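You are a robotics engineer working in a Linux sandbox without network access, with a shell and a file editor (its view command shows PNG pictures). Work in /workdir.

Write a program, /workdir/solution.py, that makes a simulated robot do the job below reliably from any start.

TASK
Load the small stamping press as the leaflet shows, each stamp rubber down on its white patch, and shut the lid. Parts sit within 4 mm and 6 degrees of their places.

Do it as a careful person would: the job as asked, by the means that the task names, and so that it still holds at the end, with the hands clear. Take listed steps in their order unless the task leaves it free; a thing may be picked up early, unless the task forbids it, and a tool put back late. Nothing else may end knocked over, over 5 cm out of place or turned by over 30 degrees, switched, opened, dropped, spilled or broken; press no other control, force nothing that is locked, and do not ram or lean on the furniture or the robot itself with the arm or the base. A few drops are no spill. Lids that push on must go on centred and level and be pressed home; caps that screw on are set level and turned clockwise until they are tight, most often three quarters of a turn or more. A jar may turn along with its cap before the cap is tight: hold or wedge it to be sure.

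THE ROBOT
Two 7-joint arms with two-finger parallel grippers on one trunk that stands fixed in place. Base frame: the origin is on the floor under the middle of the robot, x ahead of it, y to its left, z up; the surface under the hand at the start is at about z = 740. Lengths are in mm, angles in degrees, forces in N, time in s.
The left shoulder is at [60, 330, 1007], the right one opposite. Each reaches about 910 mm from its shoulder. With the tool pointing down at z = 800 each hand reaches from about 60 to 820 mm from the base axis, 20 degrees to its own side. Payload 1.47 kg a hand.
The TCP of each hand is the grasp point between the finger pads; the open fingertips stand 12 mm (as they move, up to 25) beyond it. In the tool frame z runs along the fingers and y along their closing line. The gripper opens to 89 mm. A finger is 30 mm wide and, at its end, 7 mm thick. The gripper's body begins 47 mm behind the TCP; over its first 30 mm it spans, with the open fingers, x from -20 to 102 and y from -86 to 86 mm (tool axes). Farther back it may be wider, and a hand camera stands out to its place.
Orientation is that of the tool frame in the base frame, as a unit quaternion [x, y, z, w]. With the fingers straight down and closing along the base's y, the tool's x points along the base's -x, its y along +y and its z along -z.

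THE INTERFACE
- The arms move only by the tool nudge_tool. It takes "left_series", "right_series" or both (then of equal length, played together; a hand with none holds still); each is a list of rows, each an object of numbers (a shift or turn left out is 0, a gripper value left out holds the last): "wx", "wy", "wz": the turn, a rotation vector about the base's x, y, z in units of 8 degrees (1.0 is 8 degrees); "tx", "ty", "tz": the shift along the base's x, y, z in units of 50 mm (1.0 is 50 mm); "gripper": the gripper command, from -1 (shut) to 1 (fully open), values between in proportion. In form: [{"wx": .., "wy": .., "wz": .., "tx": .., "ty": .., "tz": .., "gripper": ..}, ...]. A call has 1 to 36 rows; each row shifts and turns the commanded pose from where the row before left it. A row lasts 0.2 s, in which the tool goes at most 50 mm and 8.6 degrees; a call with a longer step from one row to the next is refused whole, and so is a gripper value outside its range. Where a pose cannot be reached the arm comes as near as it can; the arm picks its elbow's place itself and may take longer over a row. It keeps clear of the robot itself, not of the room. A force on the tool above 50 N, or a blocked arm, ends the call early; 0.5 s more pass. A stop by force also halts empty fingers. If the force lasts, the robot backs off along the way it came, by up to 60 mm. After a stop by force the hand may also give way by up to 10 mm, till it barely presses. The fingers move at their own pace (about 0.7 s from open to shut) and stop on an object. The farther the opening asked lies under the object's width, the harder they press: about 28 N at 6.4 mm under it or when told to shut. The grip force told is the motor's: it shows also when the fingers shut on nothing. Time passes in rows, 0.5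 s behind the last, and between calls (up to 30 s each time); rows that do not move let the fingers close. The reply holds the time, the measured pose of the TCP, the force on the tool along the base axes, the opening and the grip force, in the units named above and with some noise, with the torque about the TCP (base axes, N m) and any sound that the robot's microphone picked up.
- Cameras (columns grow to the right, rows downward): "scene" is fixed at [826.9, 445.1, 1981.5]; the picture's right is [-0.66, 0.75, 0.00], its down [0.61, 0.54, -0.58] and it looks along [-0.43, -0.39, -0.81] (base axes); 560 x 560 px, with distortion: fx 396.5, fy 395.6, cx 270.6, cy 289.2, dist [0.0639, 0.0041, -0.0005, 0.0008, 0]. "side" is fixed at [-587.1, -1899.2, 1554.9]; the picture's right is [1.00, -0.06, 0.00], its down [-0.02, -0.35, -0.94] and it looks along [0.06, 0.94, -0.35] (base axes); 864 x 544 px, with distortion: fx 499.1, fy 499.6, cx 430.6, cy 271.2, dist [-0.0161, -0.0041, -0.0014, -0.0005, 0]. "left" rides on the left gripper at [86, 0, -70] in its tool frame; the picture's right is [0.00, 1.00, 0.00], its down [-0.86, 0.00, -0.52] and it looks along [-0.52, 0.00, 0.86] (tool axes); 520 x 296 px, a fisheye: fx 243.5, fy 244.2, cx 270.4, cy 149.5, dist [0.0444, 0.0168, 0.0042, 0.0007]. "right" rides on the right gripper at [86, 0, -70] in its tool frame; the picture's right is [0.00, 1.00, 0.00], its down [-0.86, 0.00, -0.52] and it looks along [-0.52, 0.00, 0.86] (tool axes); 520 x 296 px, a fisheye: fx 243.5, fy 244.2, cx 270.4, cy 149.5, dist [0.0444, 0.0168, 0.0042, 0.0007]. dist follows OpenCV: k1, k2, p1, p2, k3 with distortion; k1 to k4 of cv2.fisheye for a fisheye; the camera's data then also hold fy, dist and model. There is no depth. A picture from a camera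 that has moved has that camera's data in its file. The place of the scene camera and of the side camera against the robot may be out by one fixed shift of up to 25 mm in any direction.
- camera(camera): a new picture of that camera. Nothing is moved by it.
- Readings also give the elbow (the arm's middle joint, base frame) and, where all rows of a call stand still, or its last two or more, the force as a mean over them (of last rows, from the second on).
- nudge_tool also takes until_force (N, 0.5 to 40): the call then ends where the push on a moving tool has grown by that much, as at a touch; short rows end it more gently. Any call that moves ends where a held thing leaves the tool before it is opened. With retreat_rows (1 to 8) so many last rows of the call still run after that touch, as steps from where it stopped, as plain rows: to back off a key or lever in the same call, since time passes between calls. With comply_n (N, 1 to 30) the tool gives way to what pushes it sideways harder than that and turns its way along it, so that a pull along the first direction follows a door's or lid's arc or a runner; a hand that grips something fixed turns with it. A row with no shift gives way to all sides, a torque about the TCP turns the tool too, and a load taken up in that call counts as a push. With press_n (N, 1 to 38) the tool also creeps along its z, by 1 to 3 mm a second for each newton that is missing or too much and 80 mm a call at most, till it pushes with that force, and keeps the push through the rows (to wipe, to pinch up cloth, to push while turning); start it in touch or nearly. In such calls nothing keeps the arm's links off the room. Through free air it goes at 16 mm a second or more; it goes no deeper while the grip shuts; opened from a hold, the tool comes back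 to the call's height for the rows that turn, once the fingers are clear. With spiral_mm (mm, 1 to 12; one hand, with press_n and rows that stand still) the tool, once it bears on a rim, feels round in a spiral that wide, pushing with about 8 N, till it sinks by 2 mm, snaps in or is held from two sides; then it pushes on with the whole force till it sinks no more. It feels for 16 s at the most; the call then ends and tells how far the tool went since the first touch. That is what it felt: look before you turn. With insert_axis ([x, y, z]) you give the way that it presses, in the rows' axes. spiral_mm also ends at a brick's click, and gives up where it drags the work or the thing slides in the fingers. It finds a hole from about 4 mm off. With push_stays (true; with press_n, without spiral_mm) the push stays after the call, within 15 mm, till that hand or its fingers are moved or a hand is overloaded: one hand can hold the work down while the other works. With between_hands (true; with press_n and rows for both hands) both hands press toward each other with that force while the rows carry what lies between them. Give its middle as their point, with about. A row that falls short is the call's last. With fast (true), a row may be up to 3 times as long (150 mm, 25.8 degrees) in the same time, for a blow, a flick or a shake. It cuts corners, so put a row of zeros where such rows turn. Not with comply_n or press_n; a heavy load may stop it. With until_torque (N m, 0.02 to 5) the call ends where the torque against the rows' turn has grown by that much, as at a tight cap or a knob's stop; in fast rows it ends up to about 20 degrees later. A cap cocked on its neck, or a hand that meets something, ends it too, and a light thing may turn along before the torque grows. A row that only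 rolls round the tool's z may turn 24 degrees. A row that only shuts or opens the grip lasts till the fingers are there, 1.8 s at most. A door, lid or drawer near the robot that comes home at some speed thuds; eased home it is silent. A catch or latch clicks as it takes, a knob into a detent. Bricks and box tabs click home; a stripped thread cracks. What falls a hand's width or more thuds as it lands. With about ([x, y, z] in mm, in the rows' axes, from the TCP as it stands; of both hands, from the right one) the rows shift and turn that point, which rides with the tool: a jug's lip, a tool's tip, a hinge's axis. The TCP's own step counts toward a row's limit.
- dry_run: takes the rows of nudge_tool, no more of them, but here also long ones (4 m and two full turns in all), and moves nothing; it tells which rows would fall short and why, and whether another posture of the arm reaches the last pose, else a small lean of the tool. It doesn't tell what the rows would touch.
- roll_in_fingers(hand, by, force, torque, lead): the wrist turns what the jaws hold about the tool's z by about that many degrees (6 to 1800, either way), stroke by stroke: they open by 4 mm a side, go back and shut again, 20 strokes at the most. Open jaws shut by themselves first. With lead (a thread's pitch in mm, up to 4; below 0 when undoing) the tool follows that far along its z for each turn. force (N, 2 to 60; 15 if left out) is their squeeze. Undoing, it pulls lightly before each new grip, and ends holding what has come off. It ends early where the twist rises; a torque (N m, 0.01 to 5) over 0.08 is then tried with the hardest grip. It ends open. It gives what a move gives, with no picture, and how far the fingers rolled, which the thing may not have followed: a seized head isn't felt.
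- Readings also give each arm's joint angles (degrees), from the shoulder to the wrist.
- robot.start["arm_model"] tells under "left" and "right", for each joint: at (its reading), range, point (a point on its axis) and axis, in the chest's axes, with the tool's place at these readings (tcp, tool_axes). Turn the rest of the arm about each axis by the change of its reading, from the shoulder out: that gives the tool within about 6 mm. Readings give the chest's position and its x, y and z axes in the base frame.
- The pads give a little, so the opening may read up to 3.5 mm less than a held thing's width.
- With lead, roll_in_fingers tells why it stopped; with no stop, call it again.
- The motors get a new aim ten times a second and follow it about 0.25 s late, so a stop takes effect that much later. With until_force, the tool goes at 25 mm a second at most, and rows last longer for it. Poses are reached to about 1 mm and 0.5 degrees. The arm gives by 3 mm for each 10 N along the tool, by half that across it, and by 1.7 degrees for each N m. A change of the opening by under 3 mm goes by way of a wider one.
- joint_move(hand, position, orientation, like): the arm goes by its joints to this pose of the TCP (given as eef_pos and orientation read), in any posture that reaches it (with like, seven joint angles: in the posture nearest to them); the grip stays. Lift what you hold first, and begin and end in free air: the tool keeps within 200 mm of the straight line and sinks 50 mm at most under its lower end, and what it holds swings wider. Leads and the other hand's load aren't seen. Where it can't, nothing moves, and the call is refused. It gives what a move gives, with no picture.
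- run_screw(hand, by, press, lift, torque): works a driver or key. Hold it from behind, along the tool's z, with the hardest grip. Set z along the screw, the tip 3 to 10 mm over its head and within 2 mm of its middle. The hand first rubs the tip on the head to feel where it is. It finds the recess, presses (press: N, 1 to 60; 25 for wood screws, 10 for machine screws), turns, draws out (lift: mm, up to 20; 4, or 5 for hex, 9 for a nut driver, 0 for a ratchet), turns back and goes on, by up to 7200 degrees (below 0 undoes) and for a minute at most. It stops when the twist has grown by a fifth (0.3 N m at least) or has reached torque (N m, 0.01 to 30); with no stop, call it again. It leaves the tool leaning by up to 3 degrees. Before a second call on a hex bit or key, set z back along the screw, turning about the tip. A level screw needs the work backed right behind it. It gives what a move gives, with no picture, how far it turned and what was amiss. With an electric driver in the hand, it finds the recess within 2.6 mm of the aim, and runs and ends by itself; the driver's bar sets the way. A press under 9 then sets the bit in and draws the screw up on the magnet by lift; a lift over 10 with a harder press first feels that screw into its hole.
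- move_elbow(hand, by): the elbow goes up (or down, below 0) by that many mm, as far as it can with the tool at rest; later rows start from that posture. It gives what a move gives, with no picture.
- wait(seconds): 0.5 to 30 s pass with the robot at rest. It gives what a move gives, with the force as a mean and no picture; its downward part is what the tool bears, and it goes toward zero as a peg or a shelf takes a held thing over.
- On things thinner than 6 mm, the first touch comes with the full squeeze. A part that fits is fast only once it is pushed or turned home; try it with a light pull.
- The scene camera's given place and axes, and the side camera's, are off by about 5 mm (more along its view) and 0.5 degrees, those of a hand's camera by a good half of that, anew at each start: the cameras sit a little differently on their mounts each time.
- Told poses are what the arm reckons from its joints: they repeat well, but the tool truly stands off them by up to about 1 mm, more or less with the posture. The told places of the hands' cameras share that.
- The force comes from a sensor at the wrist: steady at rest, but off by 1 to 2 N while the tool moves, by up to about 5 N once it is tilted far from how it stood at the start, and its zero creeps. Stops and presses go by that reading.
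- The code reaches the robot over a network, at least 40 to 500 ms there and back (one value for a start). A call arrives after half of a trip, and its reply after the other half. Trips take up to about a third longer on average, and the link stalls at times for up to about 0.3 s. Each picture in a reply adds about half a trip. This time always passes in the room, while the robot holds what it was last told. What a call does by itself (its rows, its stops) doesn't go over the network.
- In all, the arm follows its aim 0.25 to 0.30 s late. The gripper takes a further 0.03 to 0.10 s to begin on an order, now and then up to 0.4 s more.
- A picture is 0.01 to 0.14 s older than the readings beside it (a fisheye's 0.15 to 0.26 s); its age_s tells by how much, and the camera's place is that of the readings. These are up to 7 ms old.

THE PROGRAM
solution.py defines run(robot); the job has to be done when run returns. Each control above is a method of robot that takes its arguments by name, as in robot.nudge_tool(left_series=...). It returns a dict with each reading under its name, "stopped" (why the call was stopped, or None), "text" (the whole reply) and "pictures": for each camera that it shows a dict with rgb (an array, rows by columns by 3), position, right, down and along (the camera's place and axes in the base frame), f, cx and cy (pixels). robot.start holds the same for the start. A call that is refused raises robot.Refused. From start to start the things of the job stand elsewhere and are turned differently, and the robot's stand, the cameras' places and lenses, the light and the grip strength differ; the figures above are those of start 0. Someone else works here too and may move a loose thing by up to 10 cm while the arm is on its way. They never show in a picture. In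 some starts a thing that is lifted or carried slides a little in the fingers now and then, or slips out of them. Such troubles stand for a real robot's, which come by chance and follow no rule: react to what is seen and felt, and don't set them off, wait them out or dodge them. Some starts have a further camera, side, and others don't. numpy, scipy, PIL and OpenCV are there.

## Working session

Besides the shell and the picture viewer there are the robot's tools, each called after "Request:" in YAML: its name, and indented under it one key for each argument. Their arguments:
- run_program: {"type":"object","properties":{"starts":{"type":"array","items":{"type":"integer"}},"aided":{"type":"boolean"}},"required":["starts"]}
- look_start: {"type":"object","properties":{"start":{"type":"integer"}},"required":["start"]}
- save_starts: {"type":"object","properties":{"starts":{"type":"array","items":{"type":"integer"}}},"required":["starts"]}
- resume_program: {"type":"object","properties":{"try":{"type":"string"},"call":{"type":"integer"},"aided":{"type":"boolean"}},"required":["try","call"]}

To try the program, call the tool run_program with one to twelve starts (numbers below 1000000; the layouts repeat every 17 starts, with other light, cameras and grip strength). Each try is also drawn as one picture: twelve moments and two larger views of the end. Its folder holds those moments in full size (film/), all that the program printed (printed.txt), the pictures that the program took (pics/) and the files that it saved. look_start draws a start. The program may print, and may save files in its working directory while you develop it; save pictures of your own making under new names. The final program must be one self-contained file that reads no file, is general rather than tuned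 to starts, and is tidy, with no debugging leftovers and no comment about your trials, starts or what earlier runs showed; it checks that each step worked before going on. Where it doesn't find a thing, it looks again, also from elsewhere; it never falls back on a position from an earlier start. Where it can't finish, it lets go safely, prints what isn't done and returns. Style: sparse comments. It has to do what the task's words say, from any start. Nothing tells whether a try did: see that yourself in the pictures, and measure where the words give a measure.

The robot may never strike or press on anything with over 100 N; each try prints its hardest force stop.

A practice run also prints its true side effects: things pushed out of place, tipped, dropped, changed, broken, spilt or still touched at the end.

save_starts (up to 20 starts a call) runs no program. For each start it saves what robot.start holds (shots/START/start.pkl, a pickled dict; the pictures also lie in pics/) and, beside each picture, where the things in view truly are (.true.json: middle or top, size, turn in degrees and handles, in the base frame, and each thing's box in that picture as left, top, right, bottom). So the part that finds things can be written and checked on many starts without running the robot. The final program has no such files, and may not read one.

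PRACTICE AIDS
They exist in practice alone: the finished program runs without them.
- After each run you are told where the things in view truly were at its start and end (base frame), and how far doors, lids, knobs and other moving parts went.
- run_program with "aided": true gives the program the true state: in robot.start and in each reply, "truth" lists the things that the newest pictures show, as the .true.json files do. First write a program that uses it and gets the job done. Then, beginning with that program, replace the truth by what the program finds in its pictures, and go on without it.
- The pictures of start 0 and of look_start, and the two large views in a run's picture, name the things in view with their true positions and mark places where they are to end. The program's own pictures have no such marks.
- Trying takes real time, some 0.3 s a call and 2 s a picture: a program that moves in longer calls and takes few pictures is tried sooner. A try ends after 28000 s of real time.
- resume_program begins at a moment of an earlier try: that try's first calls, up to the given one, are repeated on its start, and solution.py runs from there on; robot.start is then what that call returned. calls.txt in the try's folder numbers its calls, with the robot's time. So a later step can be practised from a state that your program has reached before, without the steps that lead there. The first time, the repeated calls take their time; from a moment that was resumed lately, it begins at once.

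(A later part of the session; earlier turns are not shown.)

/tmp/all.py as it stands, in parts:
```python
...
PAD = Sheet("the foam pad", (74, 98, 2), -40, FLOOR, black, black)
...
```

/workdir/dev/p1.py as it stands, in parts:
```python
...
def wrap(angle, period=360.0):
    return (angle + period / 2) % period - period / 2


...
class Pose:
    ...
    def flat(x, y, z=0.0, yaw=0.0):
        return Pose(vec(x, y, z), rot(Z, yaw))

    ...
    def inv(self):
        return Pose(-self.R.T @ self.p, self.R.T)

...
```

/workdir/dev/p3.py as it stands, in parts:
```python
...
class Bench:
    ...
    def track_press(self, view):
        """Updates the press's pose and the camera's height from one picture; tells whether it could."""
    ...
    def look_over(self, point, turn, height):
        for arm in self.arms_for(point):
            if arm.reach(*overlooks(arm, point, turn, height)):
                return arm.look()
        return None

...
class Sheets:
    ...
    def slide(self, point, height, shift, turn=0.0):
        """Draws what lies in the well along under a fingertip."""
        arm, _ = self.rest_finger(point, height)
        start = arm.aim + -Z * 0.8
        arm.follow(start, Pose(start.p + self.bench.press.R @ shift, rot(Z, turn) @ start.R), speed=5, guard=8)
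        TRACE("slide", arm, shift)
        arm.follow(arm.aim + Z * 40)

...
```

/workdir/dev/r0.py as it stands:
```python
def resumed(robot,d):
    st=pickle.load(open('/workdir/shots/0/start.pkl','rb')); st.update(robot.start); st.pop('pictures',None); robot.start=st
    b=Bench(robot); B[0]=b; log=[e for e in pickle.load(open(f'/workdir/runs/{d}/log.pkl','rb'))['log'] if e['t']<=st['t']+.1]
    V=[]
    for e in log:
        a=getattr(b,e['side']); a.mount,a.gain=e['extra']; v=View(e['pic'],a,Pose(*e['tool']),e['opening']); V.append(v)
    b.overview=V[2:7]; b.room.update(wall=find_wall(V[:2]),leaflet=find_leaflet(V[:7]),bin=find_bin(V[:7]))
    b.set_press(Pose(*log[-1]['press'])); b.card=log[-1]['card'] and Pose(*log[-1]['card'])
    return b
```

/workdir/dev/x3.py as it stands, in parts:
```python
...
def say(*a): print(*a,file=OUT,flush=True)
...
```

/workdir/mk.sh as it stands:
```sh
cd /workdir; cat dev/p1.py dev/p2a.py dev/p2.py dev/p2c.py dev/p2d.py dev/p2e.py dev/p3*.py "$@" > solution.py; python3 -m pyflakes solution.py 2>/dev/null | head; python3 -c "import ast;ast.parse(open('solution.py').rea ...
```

Request:
run_program:
  starts: [95,99,100,101,102,103,104,105,106,107,108,109]
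  aided: true

```text
start 95: the program ran to its end; ended at 1114 s after 726 calls; force stops 0; side effects: none; picture: runs/037_start95/film.png
truly, at the start (base frame, mm): small stamping press middle [406.0, 0.0, 749.0], turned 79.0 degrees; daisy rubber stamp middle [695.0, 412.0, 752.0], turned 90.0 degrees; butterfly rubber stamp middle [695.0, 348.0, 752.0], turned 90.0 degrees; star rubber stamp middle [697.0, 284.0, 752.0], turned 90.0 degrees; leaf rubber stamp middle [628.0, 420.0, 752.0], turned 90.0 degrees; heart rubber stamp middle [628.0, 372.0, 752.0], turned 90.0 degrees; greeting rubber stamp middle [628.0, 298.0, 752.0], turned 90.0 degrees; teal magnet middle [446.0, 205.0, 744.0], turned -30.0 degrees; teal magnet middle [756.0, 360.0, 744.0], turned -135.0 degrees; teal magnet middle [460.0, 282.0, 744.0], turned -84.0 degrees; teal magnet middle [384.0, 310.0, 744.0], turned 97.0 degrees; lilac card panel middle [579.0, -231.0, 803.0], turned -114.0 degrees; magnetic grid sheet middle [562.0, -268.0, 820.0], turned -114.0 degrees; thick foam pad middle [546.0, -304.0, 820.0], turned 66.0 degrees; small press lid middle [441.0, 187.0, 760.0], turned to 178.0 degrees (shut 0.0, open 178.0); stamp board middle [610.0, 350.0, 744.0], turned -90.0 degrees
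truly, at the end (base frame, mm): small stamping press middle [407.0, 1.0, 749.0], turned 79.0 degrees; daisy rubber stamp middle [375.0, -38.0, 754.0], turned -100.0 degrees; butterfly rubber stamp middle [372.0, 15.0, 754.0], turned -115.0 degrees; star rubber stamp middle [420.0, 6.0, 754.0], turned -100.0 degrees; leaf rubber stamp middle [429.0, -61.0, 754.0], turned -80.0 degrees; heart rubber stamp middle [437.0, -28.0, 754.0], turned -100.0 degrees; greeting rubber stamp middle [478.0, -32.0, 754.0], turned -100.0 degrees; teal magnet middle [387.0, 47.0, 753.0], turned -10.0 degrees; teal magnet middle [330.0, -33.0, 753.0], turned -100.0 degrees; teal magnet middle [475.0, 30.0, 753.0], turned -11.0 degrees; teal magnet middle [340.0, 22.0, 753.0], turned 80.0 degrees; lilac card panel middle [420.0, -24.0, 750.0], turned 79.0 degrees; magnetic grid sheet middle [406.0, -3.0, 749.0], turned 79.0 degrees; thick foam pad middle [406.0, -2.0, 746.0], turned 79.0 degrees; small press lid middle [406.0, -4.0, 761.0], turned to -0.2 degrees (shut 0.0, open 178.0); sheet holder middle [563.0, -267.0, 756.0], turned -114.0 degrees
truly, parts that move: small press lid turns from 0 (shut) to 178 (open) degrees: 178 at the start, -0.2 to 178 on the way, -0.2 at the end
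The press is loaded and shut.
fo0.6 gr0.7 li1.1 te0.8 te1.4 te1.0 te1.5 st2.7 bu0.6 da0.9 gr0.8 le1.2 he0.9 lid[-0.2] 367miss

start 99: the program ran to its end; ended at 1320 s after 754 calls; force stops 0; side effects: none; picture: runs/037_start99/film.png
truly, at the start (base frame, mm): small stamping press middle [517.0, -57.0, 749.0], turned 106.0 degrees; daisy rubber stamp middle [695.0, 362.0, 752.0], turned 90.0 degrees; butterfly rubber stamp middle [695.0, 298.0, 752.0], turned 90.0 degrees; star rubber stamp middle [696.0, 234.0, 752.0], turned 90.0 degrees; leaf rubber stamp middle [628.0, 370.0, 752.0], turned 90.0 degrees; heart rubber stamp middle [627.0, 322.0, 752.0], turned 90.0 degrees; greeting rubber stamp middle [628.0, 248.0, 752.0], turned 90.0 degrees; teal magnet middle [432.0, 222.0, 744.0], turned 162.0 degrees; teal magnet middle [757.0, 316.0, 744.0], turned -126.0 degrees; teal magnet middle [552.0, 287.0, 752.0], turned -168.0 degrees; teal magnet middle [489.0, 284.0, 752.0], turned 50.0 degrees; lilac card panel middle [579.0, -277.0, 803.0], turned -90.0 degrees; magnetic grid sheet middle [578.0, -317.0, 820.0], turned -90.0 degrees; thick foam pad middle [578.0, -357.0, 820.0], turned 90.0 degrees; small press lid middle [464.0, 125.0, 760.0], turned to 178.0 degrees (shut 0.0, open 178.0); stamp board middle [610.0, 300.0, 744.0], turned -90.0 degrees
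truly, at the end (base frame, mm): small stamping press middle [517.0, -57.0, 749.0], turned 106.0 degrees; daisy rubber stamp middle [505.0, -105.0, 754.0], turned -74.0 degrees; butterfly rubber stamp middle [478.0, -59.0, 754.0], turned -90.0 degrees; star rubber stamp middle [527.0, -43.0, 754.0], turned -74.0 degrees; leaf rubber stamp middle [565.0, -102.0, 754.0], turned -54.0 degrees; heart rubber stamp middle [556.0, -69.0, 754.0], turned -74.0 degrees; greeting rubber stamp middle [595.0, -55.0, 754.0], turned -75.0 degrees; teal magnet middle [567.0, 1.0, 753.0], turned -164.0 degrees; teal magnet middle [463.0, -122.0, 753.0], turned -74.0 degrees; teal magnet middle [448.0, -69.0, 753.0], turned 106.0 degrees; teal magnet middle [479.0, -24.0, 753.0], turned 16.0 degrees; lilac card panel middle [540.0, -72.0, 750.0], turned 106.0 degrees; magnetic grid sheet middle [518.0, -60.0, 749.0], turned 106.0 degrees; thick foam pad middle [518.0, -61.0, 746.0], turned 106.0 degrees; small press lid middle [518.0, -61.0, 761.0], turned to -0.2 degrees (shut 0.0, open 178.0); sheet holder middle [578.0, -317.0, 756.0], turned -90.0 degrees
truly, parts that move: small press lid turns from 0 (shut) to 178 (open) degrees: 178 at the start, -0.2 to 178 on the way, -0.2 at the end
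The press is loaded and shut.
fo0.6 gr0.4 li0.9 te0.8 te0.9 te0.9 te1.2 st1.2 bu1.1 da0.4 gr0.7 le0.6 he0.5 lid[-0.2] 408miss 657miss

start 100: the program ran to its end; ended at 1324 s after 750 calls; force stops 0; side effects: none; picture: runs/037_start100/film.png
truly, at the start (base frame, mm): small stamping press middle [562.0, -157.0, 749.0], turned 82.0 degrees; daisy rubber stamp middle [695.0, 262.0, 752.0], turned 90.0 degrees; butterfly rubber stamp middle [695.0, 198.0, 752.0], turned 90.0 degrees; star rubber stamp middle [697.0, 134.0, 752.0], turned 90.0 degrees; leaf rubber stamp middle [628.0, 270.0, 752.0], turned 90.0 degrees; heart rubber stamp middle [628.0, 222.0, 752.0], turned 90.0 degrees; greeting rubber stamp middle [628.0, 148.0, 752.0], turned 90.0 degrees; teal magnet middle [801.0, 212.0, 744.0], turned -4.0 degrees; teal magnet middle [538.0, 250.0, 752.0], turned -36.0 degrees; teal magnet middle [698.0, 320.0, 749.0], turned -60.0 degrees; teal magnet middle [467.0, 241.0, 746.0], turned -100.0 degrees; lilac card panel middle [595.0, -394.0, 803.0], turned -81.0 degrees; magnetic grid sheet middle [602.0, -433.0, 820.0], turned -81.0 degrees; thick foam pad middle [608.0, -473.0, 820.0], turned 99.0 degrees; sheet holder middle [602.0, -433.0, 756.0], turned -81.0 degrees; small press lid middle [589.0, 31.0, 760.0], turned to 178.0 degrees (shut 0.0, open 178.0)
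truly, at the end (base frame, mm): small stamping press middle [563.0, -157.0, 749.0], turned 81.0 degrees; daisy rubber stamp middle [534.0, -194.0, 754.0], turned -100.0 degrees; butterfly rubber stamp middle [529.0, -141.0, 754.0], turned -114.0 degrees; star rubber stamp middle [578.0, -148.0, 754.0], turned -99.0 degrees; leaf rubber stamp middle [587.0, -217.0, 754.0], turned -79.0 degrees; heart rubber stamp middle [594.0, -185.0, 754.0], turned -100.0 degrees; greeting rubber stamp middle [635.0, -188.0, 754.0], turned -99.0 degrees; teal magnet middle [543.0, -111.0, 753.0], turned -9.0 degrees; teal magnet middle [496.0, -138.0, 753.0], turned -99.0 degrees; teal magnet middle [488.0, -192.0, 753.0], turned -99.0 degrees; teal magnet middle [633.0, -125.0, 753.0], turned 172.0 degrees; lilac card panel middle [578.0, -181.0, 750.0], turned 81.0 degrees; magnetic grid sheet middle [562.0, -160.0, 749.0], turned 81.0 degrees; thick foam pad middle [563.0, -160.0, 746.0], turned 81.0 degrees; small press lid middle [563.0, -161.0, 761.0], turned to -0.2 degrees (shut 0.0, open 178.0); sheet holder middle [602.0, -433.0, 756.0], turned -81.0 degrees
truly, parts that move: small press lid turns from 0 (shut) to 178 (open) degrees: 178 at the start, -0.2 to 178 on the way, -0.2 at the end
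The press is loaded and shut.
fo0.7 gr0.6 li0.8 te1.1 te0.5 te0.7 te1.8 st1.7 bu2.6 da2.8 gr0.6 le1.5 he0.9 lid[-0.2]

start 101: the program ran to its end; ended at 1153 s after 689 calls; force stops 0; side effects: none; picture: runs/037_start101/film.png
truly, at the start (base frame, mm): small stamping press middle [448.0, -65.0, 749.0], turned 74.0 degrees; daisy rubber stamp middle [695.0, 312.0, 752.0], turned 90.0 degrees; butterfly rubber stamp middle [695.0, 248.0, 752.0], turned 90.0 degrees; star rubber stamp middle [696.0, 184.0, 752.0], turned 90.0 degrees; leaf rubber stamp middle [628.0, 320.0, 752.0], turned 90.0 degrees; heart rubber stamp middle [627.0, 272.0, 752.0], turned 90.0 degrees; greeting rubber stamp middle [628.0, 198.0, 752.0], turned 90.0 degrees; teal magnet middle [594.0, 246.0, 752.0], turned -94.0 degrees; teal magnet middle [645.0, -36.0, 744.0], turned -112.0 degrees; teal magnet middle [539.0, 395.0, 744.0], turned -12.0 degrees; teal magnet middle [637.0, 137.0, 749.0], turned -156.0 degrees; lilac card panel middle [620.0, -346.0, 803.0], turned -95.0 degrees; magnetic grid sheet middle [617.0, -386.0, 820.0], turned -95.0 degrees; thick foam pad middle [613.0, -426.0, 820.0], turned 85.0 degrees; small press lid middle [499.0, 117.0, 760.0], turned to 178.0 degrees (shut 0.0, open 178.0); stamp board middle [610.0, 250.0, 744.0], turned -90.0 degrees
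truly, at the end (base frame, mm): small stamping press middle [446.0, -65.0, 749.0], turned 74.0 degrees; daisy rubber stamp middle [412.0, -99.0, 754.0], turned -105.0 degrees; butterfly rubber stamp middle [412.0, -47.0, 754.0], turned -120.0 degrees; star rubber stamp middle [461.0, -58.0, 754.0], turned -105.0 degrees; leaf rubber stamp middle [463.0, -126.0, 754.0], turned -85.0 degrees; heart rubber stamp middle [473.0, -94.0, 754.0], turned -105.0 degrees; greeting rubber stamp middle [514.0, -103.0, 754.0], turned -105.0 degrees; teal magnet middle [364.0, -92.0, 753.0], turned -105.0 degrees; teal magnet middle [381.0, -39.0, 753.0], turned -105.0 degrees; teal magnet middle [432.0, -16.0, 753.0], turned -15.0 degrees; teal magnet middle [518.0, -40.0, 753.0], turned 165.0 degrees; lilac card panel middle [457.0, -89.0, 750.0], turned 74.0 degrees; magnetic grid sheet middle [445.0, -68.0, 749.0], turned 74.0 degrees; thick foam pad middle [445.0, -68.0, 746.0], turned 74.0 degrees; small press lid middle [445.0, -70.0, 761.0], turned to -0.2 degrees (shut 0.0, open 178.0); stamp board middle [610.0, 250.0, 744.0], turned -90.0 degrees
truly, parts that move: small press lid turns from 0 (shut) to 178 (open) degrees: 178 at the start, -0.3 to 178 on the way, -0.2 at the end; brown carton back bottom flap turns from 90 (shut) to 0 (open) degrees: 0 at the start, 0 to 0 on the way, 0 at the end
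The press is loaded and shut.
fo0.4 gr0.4 li1.6 te2.8 te0.7 te1.9 te2.1 st1.1 bu0.5 da1.6 gr1.3 le2.8 he1.9 lid[-0.2]

start 102: the program ran to its end; ended at 1387 s after 712 calls; force stops 0; side effects: none; picture: runs/037_start102/film.png
truly, at the start (base frame, mm): small stamping press middle [484.0, 15.0, 749.0], turned 122.0 degrees; daisy rubber stamp middle [695.0, 362.0, 752.0], turned 90.0 degrees; butterfly rubber stamp middle [695.0, 298.0, 752.0], turned 90.0 degrees; star rubber stamp middle [697.0, 234.0, 752.0], turned 90.0 degrees; leaf rubber stamp middle [628.0, 370.0, 752.0], turned 90.0 degrees; heart rubber stamp middle [628.0, 322.0, 752.0], turned 90.0 degrees; greeting rubber stamp middle [628.0, 248.0, 752.0], turned 90.0 degrees; teal magnet middle [599.0, 461.0, 744.0], turned -16.0 degrees; teal magnet middle [710.0, 146.0, 744.0], turned -157.0 degrees; teal magnet middle [531.0, 409.0, 751.0], turned 55.0 degrees; teal magnet middle [775.0, 287.0, 744.0], turned -21.0 degrees; lilac card panel middle [618.0, -277.0, 803.0], turned -98.0 degrees; magnetic grid sheet middle [613.0, -316.0, 820.0], turned -98.0 degrees; thick foam pad middle [608.0, -356.0, 820.0], turned 82.0 degrees; small press lid middle [384.0, 176.0, 760.0], turned to 178.0 degrees (shut 0.0, open 178.0); sheet holder middle [613.0, -316.0, 756.0], turned -98.0 degrees
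truly, at the end (base frame, mm): small stamping press middle [484.0, 15.0, 749.0], turned 122.0 degrees; daisy rubber stamp middle [486.0, -36.0, 754.0], turned -58.0 degrees; butterfly rubber stamp middle [448.0, 4.0, 754.0], turned -73.0 degrees; star rubber stamp middle [491.0, 31.0, 754.0], turned -58.0 degrees; leaf rubber stamp middle [543.0, -15.0, 754.0], turned -37.0 degrees; heart rubber stamp middle [525.0, 16.0, 754.0], turned -58.0 degrees; greeting rubber stamp middle [558.0, 40.0, 754.0], turned -58.0 degrees; teal magnet middle [514.0, 85.0, 753.0], turned 32.0 degrees; teal magnet middle [451.0, -63.0, 753.0], turned -58.0 degrees; teal magnet middle [438.0, 37.0, 753.0], turned 32.0 degrees; teal magnet middle [420.0, -14.0, 753.0], turned -58.0 degrees; lilac card panel middle [510.0, 7.0, 750.0], turned 122.0 degrees; magnetic grid sheet middle [485.0, 12.0, 749.0], turned 122.0 degrees; thick foam pad middle [485.0, 12.0, 746.0], turned 122.0 degrees; small press lid middle [486.0, 11.0, 761.0], turned to -0.2 degrees (shut 0.0, open 178.0); stamp board middle [610.0, 300.0, 744.0], turned -90.0 degrees
truly, parts that move: small press lid turns from 0 (shut) to 178 (open) degrees: 178 at the start, -0.2 to 178 on the way, -0.2 at the end
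The press is loaded and shut.
fo0.9 gr0.9 li0.9 te1.1 te2.1 te1.6 te1.9 st1.7 bu2.2 da1.4 gr1.2 le0.3 he1.7 lid[-0.2] 660miss 1127lost 1130miss

start 103: the program ran to its end; ended at 876 s after 589 calls; force stops 0; side effects: none; picture: runs/037_start103/film.png
truly, at the start (base frame, mm): small stamping press middle [651.0, 10.0, 749.0], turned 151.0 degrees; daisy rubber stamp middle [745.0, 362.0, 752.0], turned 90.0 degrees; butterfly rubber stamp middle [745.0, 298.0, 752.0], turned 90.0 degrees; star rubber stamp middle [746.0, 234.0, 752.0], turned 90.0 degrees; leaf rubber stamp middle [678.0, 370.0, 752.0], turned 90.0 degrees; heart rubber stamp middle [677.0, 322.0, 752.0], turned 90.0 degrees; greeting rubber stamp middle [678.0, 248.0, 752.0], turned 90.0 degrees; teal magnet middle [695.0, 438.0, 744.0], turned -176.0 degrees; teal magnet middle [804.0, 289.0, 744.0], turned 93.0 degrees; teal magnet middle [511.0, 318.0, 744.0], turned 170.0 degrees; teal magnet middle [562.0, 440.0, 744.0], turned -29.0 degrees; lilac card panel middle [636.0, -300.0, 803.0], turned -86.0 degrees; magnetic grid sheet middle [639.0, -340.0, 820.0], turned -86.0 degrees; thick foam pad middle [642.0, -380.0, 820.0], turned 94.0 degrees; small press lid middle [486.0, 103.0, 760.0], turned to 178.0 degrees (shut 0.0, open 178.0); sheet holder middle [639.0, -340.0, 756.0], turned -86.0 degrees
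truly, at the end (base frame, mm): small stamping press middle [651.0, 10.0, 749.0], turned 151.0 degrees; daisy rubber stamp middle [678.0, -32.0, 754.0], turned -29.0 degrees; butterfly rubber stamp middle [626.0, -18.0, 754.0], turned -44.0 degrees; star rubber stamp middle [649.0, 25.0, 754.0], turned -28.0 degrees; leaf rubber stamp middle [717.0, 11.0, 754.0], turned -9.0 degrees; heart rubber stamp middle [687.0, 29.0, 754.0], turned -29.0 degrees; greeting rubber stamp middle [705.0, 68.0, 754.0], turned -28.0 degrees; teal magnet middle [644.0, 84.0, 753.0], turned -119.0 degrees; teal magnet middle [602.0, 7.0, 753.0], turned 61.0 degrees; teal magnet middle [658.0, -73.0, 753.0], turned 151.0 degrees; teal magnet middle [611.0, -47.0, 753.0], turned -29.0 degrees; lilac card panel middle [678.0, 15.0, 750.0], turned 151.0 degrees; magnetic grid sheet middle [654.0, 7.0, 749.0], turned 151.0 degrees; thick foam pad middle [653.0, 8.0, 746.0], turned 151.0 degrees; small press lid middle [655.0, 7.0, 761.0], turned to -0.2 degrees (shut 0.0, open 178.0); press leaflet middle [905.0, 15.0, 873.0], turned -90.0 degrees
truly, parts that move: small press lid turns from 0 (shut) to 178 (open) degrees: 178 at the start, -0.2 to 178 on the way, -0.2 at the end
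The press is loaded and shut.
fo1.1 gr1.3 li0.6 te0.7 te0.8 te0.5 te2.3 st1.0 bu0.7 da1.5 gr1.2 le0.7 he0.5 lid[-0.2]

start 104: the program ran to its end; ended at 185 s after 141 calls; force stops 0; side effects: none; picture: runs/037_start104/film.png
truly, at the start (base frame, mm): small stamping press middle [616.0, -41.0, 749.0], turned 89.0 degrees; daisy rubber stamp middle [695.0, 362.0, 752.0], turned 90.0 degrees; butterfly rubber stamp middle [695.0, 298.0, 752.0], turned 90.0 degrees; star rubber stamp middle [696.0, 234.0, 752.0], turned 90.0 degrees; leaf rubber stamp middle [628.0, 370.0, 752.0], turned 90.0 degrees; heart rubber stamp middle [627.0, 322.0, 752.0], turned 90.0 degrees; greeting rubber stamp middle [628.0, 248.0, 752.0], turned 90.0 degrees; teal magnet middle [712.0, 426.0, 744.0], turned -147.0 degrees; teal magnet middle [764.0, 394.0, 744.0], turned 95.0 degrees; teal magnet middle [779.0, 452.0, 744.0], turned -35.0 degrees; teal magnet middle [459.0, 56.0, 744.0], turned 54.0 degrees; lilac card panel middle [601.0, -278.0, 803.0], turned -108.0 degrees; magnetic grid sheet middle [589.0, -317.0, 820.0], turned -108.0 degrees; thick foam pad middle [577.0, -355.0, 820.0], turned 72.0 degrees; sheet holder middle [589.0, -317.0, 756.0], turned -108.0 degrees
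truly, at the end (base frame, mm): small stamping press middle [616.0, -41.0, 749.0], turned 89.0 degrees; daisy rubber stamp middle [695.0, 362.0, 752.0], turned 90.0 degrees; butterfly rubber stamp middle [695.0, 298.0, 752.0], turned 90.0 degrees; star rubber stamp middle [696.0, 234.0, 752.0], turned 90.0 degrees; leaf rubber stamp middle [628.0, 370.0, 752.0], turned 90.0 degrees; heart rubber stamp middle [627.0, 322.0, 752.0], turned 90.0 degrees; greeting rubber stamp middle [628.0, 248.0, 752.0], turned 90.0 degrees; teal magnet middle [712.0, 426.0, 744.0], turned -147.0 degrees; teal magnet middle [764.0, 394.0, 744.0], turned 95.0 degrees; teal magnet middle [779.0, 452.0, 744.0], turned -35.0 degrees; teal magnet middle [459.0, 56.0, 744.0], turned 54.0 degrees; lilac card panel middle [601.0, -278.0, 803.0], turned 72.0 degrees; magnetic grid sheet middle [589.0, -316.0, 820.0], turned 72.0 degrees; thick foam pad middle [599.0, -84.0, 760.0], turned 69.0 degrees; purple napkin middle [623.0, -535.0, 764.0], its own corners [[561.0, -467.0, 744.0], [558.0, -581.0, 744.0], [683.0, -576.0, 744.0], [646.0, -508.0, 788.0]], 30% lying open; sheet holder middle [589.0, -316.0, 756.0], turned -108.0 degrees
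truly, parts that move: small press lid turns from 0 (shut) to 178 (open) degrees: 178 at the start, 178 to 178 on the way, 178 at the end
Not done: foam pad, grid sheet, card, magnets, stamps, shutting the lid (the foam pad is not to be seen in its holder).
fo45.2/y-21 gr281.9/y-18/t90 li224.2/y-18/t90 te168.9/y-36 te125.6/y-36 te141.8/y54 te227.5/y54 st273.7/y-180 bu350.7/y-165 da458.0/y-180 gr315.4/y-180 le468.4/y160 he386.3/y-180 lid[] 114miss

start 105: the program ran to its end; ended at 1091 s after 609 calls; force stops 0; side effects: none; picture: runs/037_start105/film.png
truly, at the start (base frame, mm): small stamping press middle [501.0, -25.0, 749.0], turned 129.0 degrees; daisy rubber stamp middle [695.0, 362.0, 752.0], turned 90.0 degrees; butterfly rubber stamp middle [695.0, 298.0, 752.0], turned 90.0 degrees; star rubber stamp middle [696.0, 234.0, 752.0], turned 90.0 degrees; leaf rubber stamp middle [628.0, 370.0, 752.0], turned 90.0 degrees; heart rubber stamp middle [627.0, 322.0, 752.0], turned 90.0 degrees; greeting rubber stamp middle [628.0, 248.0, 752.0], turned 90.0 degrees; teal magnet middle [472.0, 434.0, 744.0], turned 150.0 degrees; teal magnet middle [580.0, 421.0, 744.0], turned -23.0 degrees; teal magnet middle [698.0, 107.0, 744.0], turned -117.0 degrees; teal magnet middle [438.0, 375.0, 744.0], turned -105.0 degrees; lilac card panel middle [581.0, -286.0, 803.0], turned -93.0 degrees; magnetic grid sheet middle [579.0, -326.0, 820.0], turned -93.0 degrees; thick foam pad middle [577.0, -366.0, 820.0], turned 87.0 degrees; small press lid middle [382.0, 122.0, 760.0], turned to 178.0 degrees (shut 0.0, open 178.0); sheet holder middle [579.0, -326.0, 756.0], turned -93.0 degrees
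truly, at the end (base frame, mm): small stamping press middle [501.0, -25.0, 749.0], turned 129.0 degrees; daisy rubber stamp middle [510.0, -74.0, 754.0], turned -50.0 degrees; butterfly rubber stamp middle [467.0, -43.0, 754.0], turned -66.0 degrees; star rubber stamp middle [504.0, -10.0, 754.0], turned -50.0 degrees; leaf rubber stamp middle [563.0, -48.0, 754.0], turned -30.0 degrees; heart rubber stamp middle [541.0, -21.0, 754.0], turned -50.0 degrees; greeting rubber stamp middle [572.0, 9.0, 754.0], turned -50.0 degrees; teal magnet middle [477.0, -105.0, 753.0], turned 130.0 degrees; teal magnet middle [442.0, -63.0, 753.0], turned -50.0 degrees; teal magnet middle [523.0, 46.0, 753.0], turned -140.0 degrees; teal magnet middle [453.0, -10.0, 753.0], turned -140.0 degrees; lilac card panel middle [528.0, -30.0, 750.0], turned 129.0 degrees; magnetic grid sheet middle [503.0, -28.0, 749.0], turned 129.0 degrees; thick foam pad middle [502.0, -28.0, 746.0], turned 129.0 degrees; small press lid middle [504.0, -29.0, 761.0], turned to -0.2 degrees (shut 0.0, open 178.0); sheet holder middle [579.0, -326.0, 756.0], turned -93.0 degrees
truly, parts that move: small press lid turns from 0 (shut) to 178 (open) degrees: 178 at the start, -0.2 to 178 on the way, -0.2 at the end
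The press is loaded and shut.
fo1.2 gr0.4 li0.6 te0.7 te0.9 te0.9 te1.2 st1.0 bu0.7 da0.7 gr0.9 le0.5 he0.8 lid[-0.2] 492miss

start 106: the program ran to its end; ended at 910 s after 589 calls; force stops 0; side effects: none; picture: runs/037_start106/film.png
truly, at the start (base frame, mm): small stamping press middle [579.0, -95.0, 749.0], turned 160.0 degrees; daisy rubber stamp middle [745.0, 262.0, 752.0], turned 90.0 degrees; butterfly rubber stamp middle [745.0, 198.0, 752.0], turned 90.0 degrees; star rubber stamp middle [746.0, 134.0, 752.0], turned 90.0 degrees; leaf rubber stamp middle [678.0, 270.0, 752.0], turned 90.0 degrees; heart rubber stamp middle [677.0, 222.0, 752.0], turned 90.0 degrees; greeting rubber stamp middle [678.0, 148.0, 752.0], turned 90.0 degrees; teal magnet middle [490.0, 216.0, 744.0], turned -36.0 degrees; teal magnet middle [818.0, 175.0, 744.0], turned -98.0 degrees; teal magnet middle [596.0, 347.0, 744.0], turned -79.0 degrees; teal magnet middle [520.0, 339.0, 744.0], turned -15.0 degrees; lilac card panel middle [698.0, -392.0, 803.0], turned -96.0 degrees; magnetic grid sheet middle [693.0, -432.0, 820.0], turned -96.0 degrees; thick foam pad middle [689.0, -472.0, 820.0], turned 84.0 degrees; small press lid middle [400.0, -31.0, 760.0], turned to 178.0 degrees (shut 0.0, open 178.0); stamp board middle [660.0, 200.0, 744.0], turned -90.0 degrees
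truly, at the end (base frame, mm): small stamping press middle [579.0, -95.0, 749.0], turned 160.0 degrees; daisy rubber stamp middle [611.0, -134.0, 754.0], turned -20.0 degrees; butterfly rubber stamp middle [557.0, -127.0, 754.0], turned -35.0 degrees; star rubber stamp middle [573.0, -81.0, 754.0], turned -20.0 degrees; leaf rubber stamp middle [643.0, -83.0, 754.0], turned 0.0 degrees; heart rubber stamp middle [611.0, -71.0, 754.0], turned -21.0 degrees; greeting rubber stamp middle [623.0, -31.0, 754.0], turned -20.0 degrees; teal magnet middle [599.0, -177.0, 753.0], turned -19.0 degrees; teal magnet middle [560.0, -23.0, 753.0], turned -110.0 degrees; teal magnet middle [529.0, -108.0, 753.0], turned -110.0 degrees; teal magnet middle [547.0, -160.0, 753.0], turned -20.0 degrees; lilac card panel middle [605.0, -86.0, 750.0], turned 160.0 degrees; magnetic grid sheet middle [581.0, -97.0, 749.0], turned 160.0 degrees; thick foam pad middle [582.0, -97.0, 746.0], turned 160.0 degrees; small press lid middle [583.0, -97.0, 761.0], turned to -0.2 degrees (shut 0.0, open 178.0); press leaflet middle [911.0, -90.0, 873.0], turned -88.0 degrees
truly, parts that move: small press lid turns from 0 (shut) to 178 (open) degrees: 178 at the start, -0.2 to 178 on the way, -0.2 at the end
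The press is loaded and shut.
fo0.9 gr1.5 li0.7 te1.7 te3.1 te2.5 te1.9 st1.8 bu2.0 da1.5 gr1.3 le1.1 he1.0 lid[-0.2]

start 107: the program ran to its end; ended at 1379 s after 758 calls; force stops 0; side effects: none; picture: runs/037_start107/film.png
truly, at the start (base frame, mm): small stamping press middle [678.0, -73.0, 749.0], turned -90.0 degrees; daisy rubber stamp middle [745.0, 262.0, 752.0], turned 90.0 degrees; butterfly rubber stamp middle [745.0, 198.0, 752.0], turned 90.0 degrees; star rubber stamp middle [746.0, 134.0, 752.0], turned 90.0 degrees; leaf rubber stamp middle [678.0, 270.0, 752.0], turned 90.0 degrees; heart rubber stamp middle [677.0, 222.0, 752.0], turned 90.0 degrees; greeting rubber stamp middle [678.0, 148.0, 752.0], turned 90.0 degrees; teal magnet middle [707.0, 355.0, 744.0], turned -148.0 degrees; teal magnet middle [523.0, 306.0, 744.0], turned -122.0 degrees; teal magnet middle [800.0, 170.0, 746.0], turned -96.0 degrees; teal magnet middle [552.0, 90.0, 751.0], turned 95.0 degrees; lilac card panel middle [639.0, -412.0, 803.0], turned -78.0 degrees; magnetic grid sheet middle [648.0, -451.0, 820.0], turned -78.0 degrees; thick foam pad middle [657.0, -490.0, 820.0], turned 102.0 degrees; small press lid middle [678.0, -262.0, 760.0], turned to 178.0 degrees (shut 0.0, open 178.0)
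truly, at the end (base frame, mm): small stamping press middle [677.0, -73.0, 749.0], turned -90.0 degrees; daisy rubber stamp middle [702.0, -30.0, 754.0], turned 90.0 degrees; butterfly rubber stamp middle [714.0, -82.0, 754.0], turned 75.0 degrees; star rubber stamp middle [664.0, -82.0, 754.0], turned 90.0 degrees; leaf rubber stamp middle [645.0, -15.0, 754.0], turned 110.0 degrees; heart rubber stamp middle [643.0, -50.0, 754.0], turned 91.0 degrees; greeting rubber stamp middle [601.0, -52.0, 754.0], turned 90.0 degrees; teal magnet middle [747.0, -25.0, 753.0], turned 90.0 degrees; teal magnet middle [746.0, -80.0, 753.0], turned 90.0 degrees; teal magnet middle [614.0, -114.0, 753.0], turned 0.0 degrees; teal magnet middle [704.0, -114.0, 753.0], turned 180.0 degrees; lilac card panel middle [659.0, -51.0, 750.0], turned -90.0 degrees; magnetic grid sheet middle [678.0, -69.0, 749.0], turned -90.0 degrees; thick foam pad middle [677.0, -70.0, 746.0], turned -90.0 degrees; small press lid middle [677.0, -68.0, 761.0], turned to -0.2 degrees (shut 0.0, open 178.0); press leaflet middle [905.0, -85.0, 873.0], turned -90.0 degrees
truly, parts that move: small press lid turns from 0 (shut) to 178 (open) degrees: 178 at the start, -0.2 to 178 on the way, -0.2 at the end
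The press is loaded and shut.
fo0.5 gr1.1 li0.5 te1.1 te0.8 te0.7 te0.5 st0.8 bu1.1 da0.6 gr1.5 le2.1 he0.6 lid[-0.2] 484miss

start 108: the program ran to its end; ended at 971 s after 548 calls; force stops 0; side effects: none; picture: runs/037_start108/film.png
truly, at the start (base frame, mm): small stamping press middle [550.0, -2.0, 749.0], turned 92.0 degrees; daisy rubber stamp middle [745.0, 412.0, 752.0], turned 90.0 degrees; butterfly rubber stamp middle [745.0, 348.0, 752.0], turned 90.0 degrees; star rubber stamp middle [747.0, 284.0, 752.0], turned 90.0 degrees; leaf rubber stamp middle [678.0, 420.0, 752.0], turned 90.0 degrees; heart rubber stamp middle [678.0, 372.0, 752.0], turned 90.0 degrees; greeting rubber stamp middle [678.0, 298.0, 752.0], turned 90.0 degrees; teal magnet middle [619.0, 321.0, 752.0], turned -139.0 degrees; teal magnet middle [682.0, 517.0, 744.0], turned -50.0 degrees; teal magnet middle [581.0, 487.0, 744.0], turned 111.0 degrees; teal magnet middle [699.0, 99.0, 744.0], turned 105.0 degrees; lilac card panel middle [611.0, -245.0, 803.0], turned -67.0 degrees; magnetic grid sheet middle [626.0, -282.0, 820.0], turned -67.0 degrees; thick foam pad middle [642.0, -319.0, 820.0], turned 113.0 degrees; small press lid middle [544.0, 188.0, 760.0], turned to 178.0 degrees (shut 0.0, open 178.0)
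truly, at the end (base frame, mm): small stamping press middle [551.0, -3.0, 749.0], turned 92.0 degrees; daisy rubber stamp middle [527.0, -47.0, 754.0], turned -88.0 degrees; butterfly rubber stamp middle [513.0, 4.0, 754.0], turned -103.0 degrees; star rubber stamp middle [562.0, 7.0, 754.0], turned -87.0 degrees; leaf rubber stamp middle [587.0, -58.0, 754.0], turned -68.0 degrees; heart rubber stamp middle [585.0, -25.0, 754.0], turned -87.0 degrees; greeting rubber stamp middle [627.0, -20.0, 754.0], turned -88.0 degrees; teal magnet middle [481.0, 2.0, 753.0], turned -88.0 degrees; teal magnet middle [613.0, 41.0, 753.0], turned 3.0 degrees; teal magnet middle [521.0, 38.0, 753.0], turned -178.0 degrees; teal magnet middle [482.0, -53.0, 753.0], turned 92.0 degrees; lilac card panel middle [569.0, -24.0, 750.0], turned 92.0 degrees; magnetic grid sheet middle [552.0, -7.0, 749.0], turned 92.0 degrees; thick foam pad middle [551.0, -6.0, 746.0], turned 92.0 degrees; small press lid middle [551.0, -8.0, 761.0], turned to -0.2 degrees (shut 0.0, open 178.0); sheet holder middle [626.0, -282.0, 756.0], turned -68.0 degrees
truly, parts that move: small press lid turns from 0 (shut) to 178 (open) degrees: 178 at the start, -0.2 to 178 on the way, -0.2 at the end
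The press is loaded and shut.
fo0.5 gr1.0 li0.8 te1.8 te0.8 te1.6 te0.7 st1.5 bu0.7 da1.2 gr1.1 le0.5 he1.4 lid[-0.2]

start 109: the program ran to its end; ended at 1210 s after 688 calls; force stops 0; side effects: none; picture: runs/037_start109/film.png
truly, at the start (base frame, mm): small stamping press middle [608.0, -35.0, 749.0], turned 171.0 degrees; daisy rubber stamp middle [695.0, 412.0, 752.0], turned 90.0 degrees; butterfly rubber stamp middle [695.0, 348.0, 752.0], turned 90.0 degrees; star rubber stamp middle [696.0, 284.0, 752.0], turned 90.0 degrees; leaf rubber stamp middle [628.0, 420.0, 752.0], turned 90.0 degrees; heart rubber stamp middle [627.0, 372.0, 752.0], turned 90.0 degrees; greeting rubber stamp middle [628.0, 298.0, 752.0], turned 90.0 degrees; teal magnet middle [525.0, 260.0, 752.0], turned -170.0 degrees; teal magnet middle [384.0, 363.0, 744.0], turned -1.0 degrees; teal magnet middle [450.0, 225.0, 744.0], turned 91.0 degrees; teal magnet middle [452.0, 85.0, 744.0], turned 56.0 degrees; lilac card panel middle [598.0, -253.0, 803.0], turned -77.0 degrees; magnetic grid sheet middle [607.0, -292.0, 820.0], turned -77.0 degrees; thick foam pad middle [615.0, -331.0, 820.0], turned 103.0 degrees; small press lid middle [421.0, -5.0, 760.0], turned to 178.0 degrees (shut 0.0, open 178.0); sheet holder middle [607.0, -292.0, 756.0], turned -77.0 degrees
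truly, at the end (base frame, mm): small stamping press middle [608.0, -35.0, 749.0], turned 172.0 degrees; daisy rubber stamp middle [646.0, -65.0, 754.0], turned -8.0 degrees; butterfly rubber stamp middle [594.0, -70.0, 754.0], turned -23.0 degrees; star rubber stamp middle [600.0, -20.0, 754.0], turned -8.0 degrees; leaf rubber stamp middle [668.0, -9.0, 754.0], turned 12.0 degrees; heart rubber stamp middle [634.0, -4.0, 754.0], turned -8.0 degrees; greeting rubber stamp middle [638.0, 38.0, 754.0], turned -8.0 degrees; teal magnet middle [645.0, -110.0, 753.0], turned 172.0 degrees; teal magnet middle [590.0, -102.0, 753.0], turned -8.0 degrees; teal magnet middle [562.0, -56.0, 753.0], turned 82.0 degrees; teal magnet middle [576.0, 33.0, 753.0], turned 82.0 degrees; lilac card panel middle [632.0, -20.0, 750.0], turned 172.0 degrees; magnetic grid sheet middle [611.0, -36.0, 749.0], turned 172.0 degrees; thick foam pad middle [611.0, -35.0, 746.0], turned 172.0 degrees; small press lid middle [613.0, -35.0, 761.0], turned to -0.2 degrees (shut 0.0, open 178.0); press leaflet middle [860.0, 79.0, 873.0], turned -89.0 degrees
truly, parts that move: small press lid turns from 0 (shut) to 178 (open) degrees: 178 at the start, -0.2 to 178 on the way, -0.2 at the end
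The press is loaded and shut.
fo0.7 gr0.7 li0.3 te0.5 te1.0 te1.2 te0.4 st1.0 bu1.3 da1.5 gr0.4 le1.0 he1.0 lid[-0.2]
```

```bash
cd /workdir; cat runs/037_start104/trace.txt | cut -c1-220; grep -h "miss\|NOTE\|STOP" runs/037*/trace.txt | cut -c1-150; sed -n 55,85p runs/037_start104/calls.txt | tr '\n' ';'
```

```text
72 tray [620.2 561.8 765. ] -179.6 0.92 
78 track False 0.98 0.10 0.04  r o88.9
78 tab 0.00 1.0 0.00  r o88.9
78 tab 178.0 0.95 0.90  r o88.9
102 pinch None  r o3.9
106 out  r o3.9 |magnet hand[  1.8 -40.1 240.8] y89 t90 |thick  hand[-0.2 -0.7 72.7] y-76 t90 |sheet  hand[  2.5 -39.9 304.8] y89 t0
111 NOTE joint_move heard: thud
111 STOP joint_move stopped (right hand): the held thing left the tool; the commanded pose is now the measured one
114 track False 0.72 0.60 0.13  r o0.0
114 hover  r o0.0 |thick  hand[ -1.   28.6 196.8] y70 t0 |press  [  94.6 -232.4  873. ] y-179 t0
114 miss the foam pad slipped from the fingers  r o0.0
END fo45.2/y-21 gr281.9/y-18/t90 li224.2/y-18/t90 te168.9/y-36 te125.6/y-36 te141.8/y54 te227.5/y54 st273.7/y-180 bu350.7/y-165 da458.0/y-180 gr315.4/y-180 le468.4/y160 he386.3/y-180 lid[]
660 miss the fingers got no hold of a magnet 
1127 STOP nudge_tool stopped in row 14 (left hand): the held thing left the tool; the commanded pose is now the measured one
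1130 miss the leaf stamp slipped from the fingers 
111 NOTE joint_move heard: thud
111 STOP joint_move stopped (right hand): the held thing left the tool; the commanded pose is now the measured one
114 miss the foam pad slipped from the fingers  r o0.0
492 miss the fingers got no hold of a magnet 
484 miss the fingers got no hold of a magnet 
367 miss the fingers got no hold of a magnet 
408 miss the fingers got no hold of a magnet 
657 miss a magnet is no longer there 
55 84.3 s joint_move;56 85.4 s wait;57 85.5 s camera;58 87.5 s joint_move;59 88.7 s wait;60 88.8 s camera;61 91.1 s nudge_tool;62 94.5 s joint_move;63 95.3 s nudge_tool;64 96.2 s nudge_tool;65 97.2 s nudge_tool;66 99.8 s nudge_tool;67 100.7 s nudge_tool;68 101.9 s nudge_tool;69 103.9 s nudge_tool;70 106.0 s nudge_tool;71 107.0 s joint_move;72 111.4 s joint_move;73 112.2 s joint_move;74 113.2 s joint_move;75 114.3 s wait;76 114.4 s camera;77 117.0 s joint_move;78 118.5 s nudge_tool;79 119.6 s wait;80 119.7 s camera;81 121.0 s joint_move;82 122.2 s wait;83 122.2 s camera;84 123.5 s joint_move;85 124.6 s wait;
```

View /workdir/runs/037_start104/film.png

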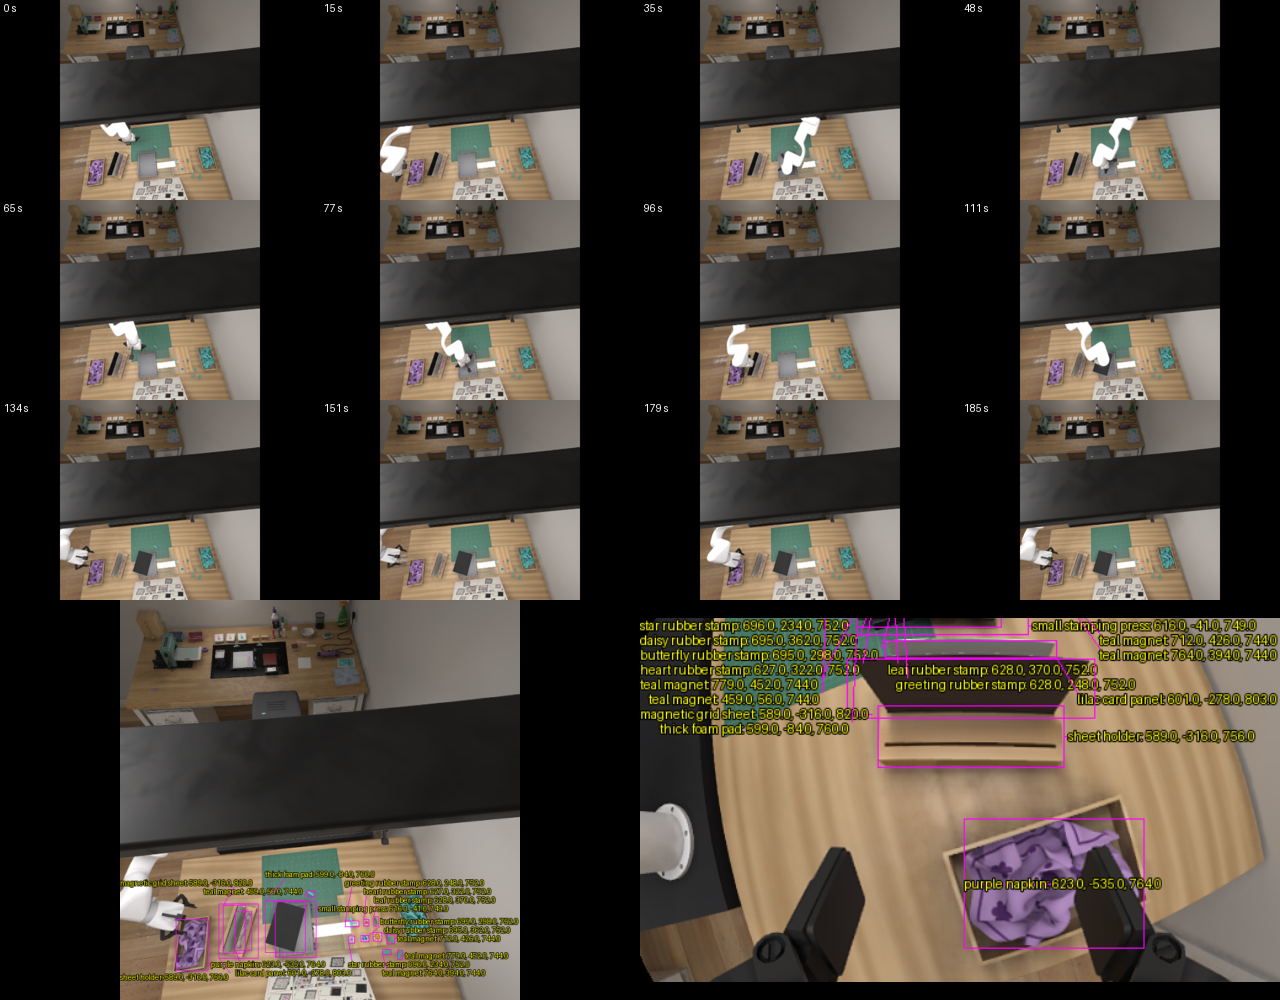

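```bash
cd /workdir; cat dev/h.py; ls runs/037_start104/pics | head -40
```

```text
import sys,pickle,glob,time,types
sys.path.insert(0,'/workdir/dev')
from ut import save,grid,gam
import os
PARTS=[f for f in ('p1','p2a','p2','p2c','p2d','p2e','p3','p3b','p3c') if os.path.exists(f'/workdir/dev/{f}.py')]
exec(compile(''.join(open(f'/workdir/dev/{f}.py').read() for f in PARTS),'/tmp/all.py','exec'))
open('/tmp/all.py','w').write(''.join(open(f'/workdir/dev/{f}.py').read() for f in PARTS))
def TRACE(*a): pass
np.set_printoptions(suppress=True,precision=2,linewidth=200)
def loadrun(d):
    D=pickle.load(open(d+'/log.pkl','rb'))
    arms={s:types.SimpleNamespace(side=s,mount=np.zeros(6),gain=np.ones(3)) for s in ('left','right')}
    views=[]
    for e in D['log']:
        v=View(e['pic'],arms[e['side']],Pose(*e['tool']),e['opening']); v.tag=e['tag']; v.extra=e.get('extra'); v.truth=e['truth']; views.append(v)
    T={}
    for t in list(D['truth'])+[t for e in D['log'] for t in (e['truth'] or [])]: T.setdefault((t['name'],tuple(t['centre'])),t)
    return arms,views,list(T.values())
def named(T,n): return [t for t in T if n in t['name']]
def true_press(T):
    pr=named(T,'stamping press')[0]; return Pose.flat(*pr['centre'][:2],0,pr['yaw'])@Pose.flat(-3.5,0)
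RUNS=[d for d in sorted(glob.glob('/workdir/runs/01[01]_start*')) if os.path.exists(d+'/log.pkl') and os.path.getsize(d+'/log.pkl')>1e6]
def u8(x): return np.clip(x,0,255).astype(np.uint8)
def starts(d,arms):
    out=[]
    for s in ('left','right'):
        import json
        p=json.load(open(f'{d}/pics/000_{s}.json')); p['rgb']=cv2.imread(f'{d}/pics/000_{s}.png')[...,::-1]
        R=np.array([p['right'],p['down'],p['along']]).T@np.array([[0,1,0],[-0.8556,0,-0.5176],[-0.5176,0,0.8556]])
        v=View(p,arms[s],Pose(np.array(p['position'])-R@CAMERA_AT,R),88.8); v.tag='start'; out.append(v); arms[s].gain=measure_cast(v)
    return out
def calibrated(d):
    arms,views,T=loadrun(d); S=starts(d,arms)
    c=find_press(S+[v for v in views if v.tag=='survey'][:2]); P={}
    for s in ('right','left'):
        P[s],q=fit_marks([v for v in views if v.tag in('press','survey') and v.arm.side==s],c,press_marks,(20,20,0,0,0,5),(12,8,4,2,2),True)
    return arms,views,T,S,P
NAMED=dict(star=STAR,butterfly=BUTTERFLY,daisy=DAISY,greeting=GREETING,leaf=LEAF,heart=HEART)
def tilt(p): return np.degrees(np.arccos(np.clip(p.R[2,2],-1,1)))
def overlay(v,items,c,half=60,s=3):
    u=v.project(c); x,y=int(u[0])-half,int(u[1])-half
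    M=np.array([[s,0,-x*s],[0,s,-y*s]],float); im=cv2.warpAffine(gam(u8(v.rgb),.8),M,(2*half*s,2*half*s),flags=cv2.INTER_CUBIC)
    for pts in items:
        for q in v.project(pts): cv2.circle(im,(int(round((q[0]-x)*s)),int(round((q[1]-y)*s))),1,(255,0,0),-1)
    return im
def replay(d):
    arms,views,T=loadrun(d); D=pickle.load(open(d+'/log.pkl','rb'))['log']
    for v,e in zip(views,D):
        v.t=e['t']; v.press=e['press'] and Pose(*e['press']); v.card=e['card'] and Pose(*e['card']); v.arm.mount,v.arm.gain=e['extra']
    return arms,views,T
000_left.json
000_left.png
000_right.json
000_right.png
000_scene.json
000_scene.png
000_side.json
000_side.png
001_left.json
001_left.png
002_right.json
002_right.png
007_right.json
007_right.png
010_right.json
010_right.png
014_right.json
014_right.png
019_left.json
019_left.png
023_left.json
023_left.png
027_left.json
027_left.png
030_left.json
030_left.png
035_left.json
035_left.png
040_left.json
040_left.png
047_right.json
047_right.png
050_right.json
050_right.png
055_right.json
055_right.png
059_right.json
059_right.png
063_right.json
063_right.png
```

```bash
cd /workdir; sed -i 's/,bin=find_bin(V\[:7\]))/,tray=None)/' dev/r0.py; cat > dev/r_drag.py <<'EOF'

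def _run(robot):
    b=resumed(robot,'037_start104'); s=Sheets(b); s.standing.remove(PAD); b.room.pop(PAD)
    b.left.parked=True
    def truth(v):
        t=[t for t in b.left.state['truth'] if 'foam' in t['name']][0]
        p=b.press.inv@Pose.flat(*t['centre'],t['yaw']); p=Pose.flat(*p.p,wrap(p.yaw,180)); say('pad',p.p,p.yaw,t['tilt']); return p
    for turn,h in ((180,260),(100,240),(260,240)):
        v=b.look_over(b.press.p,turn,h); say('track',b.track_press(v))
    for i in range(3):
        p=truth(v)
        s.slide(p.p,p.p[2]+2,-p.p*(1,1,0),-p.yaw)
        v=b.look_over(b.press.p,180,260); say('track',b.track_press(v))
    truth(v)
EOF
sh mk.sh dev/x3.py dev/r0.py dev/r_drag.py
```

```text
(no output)
```

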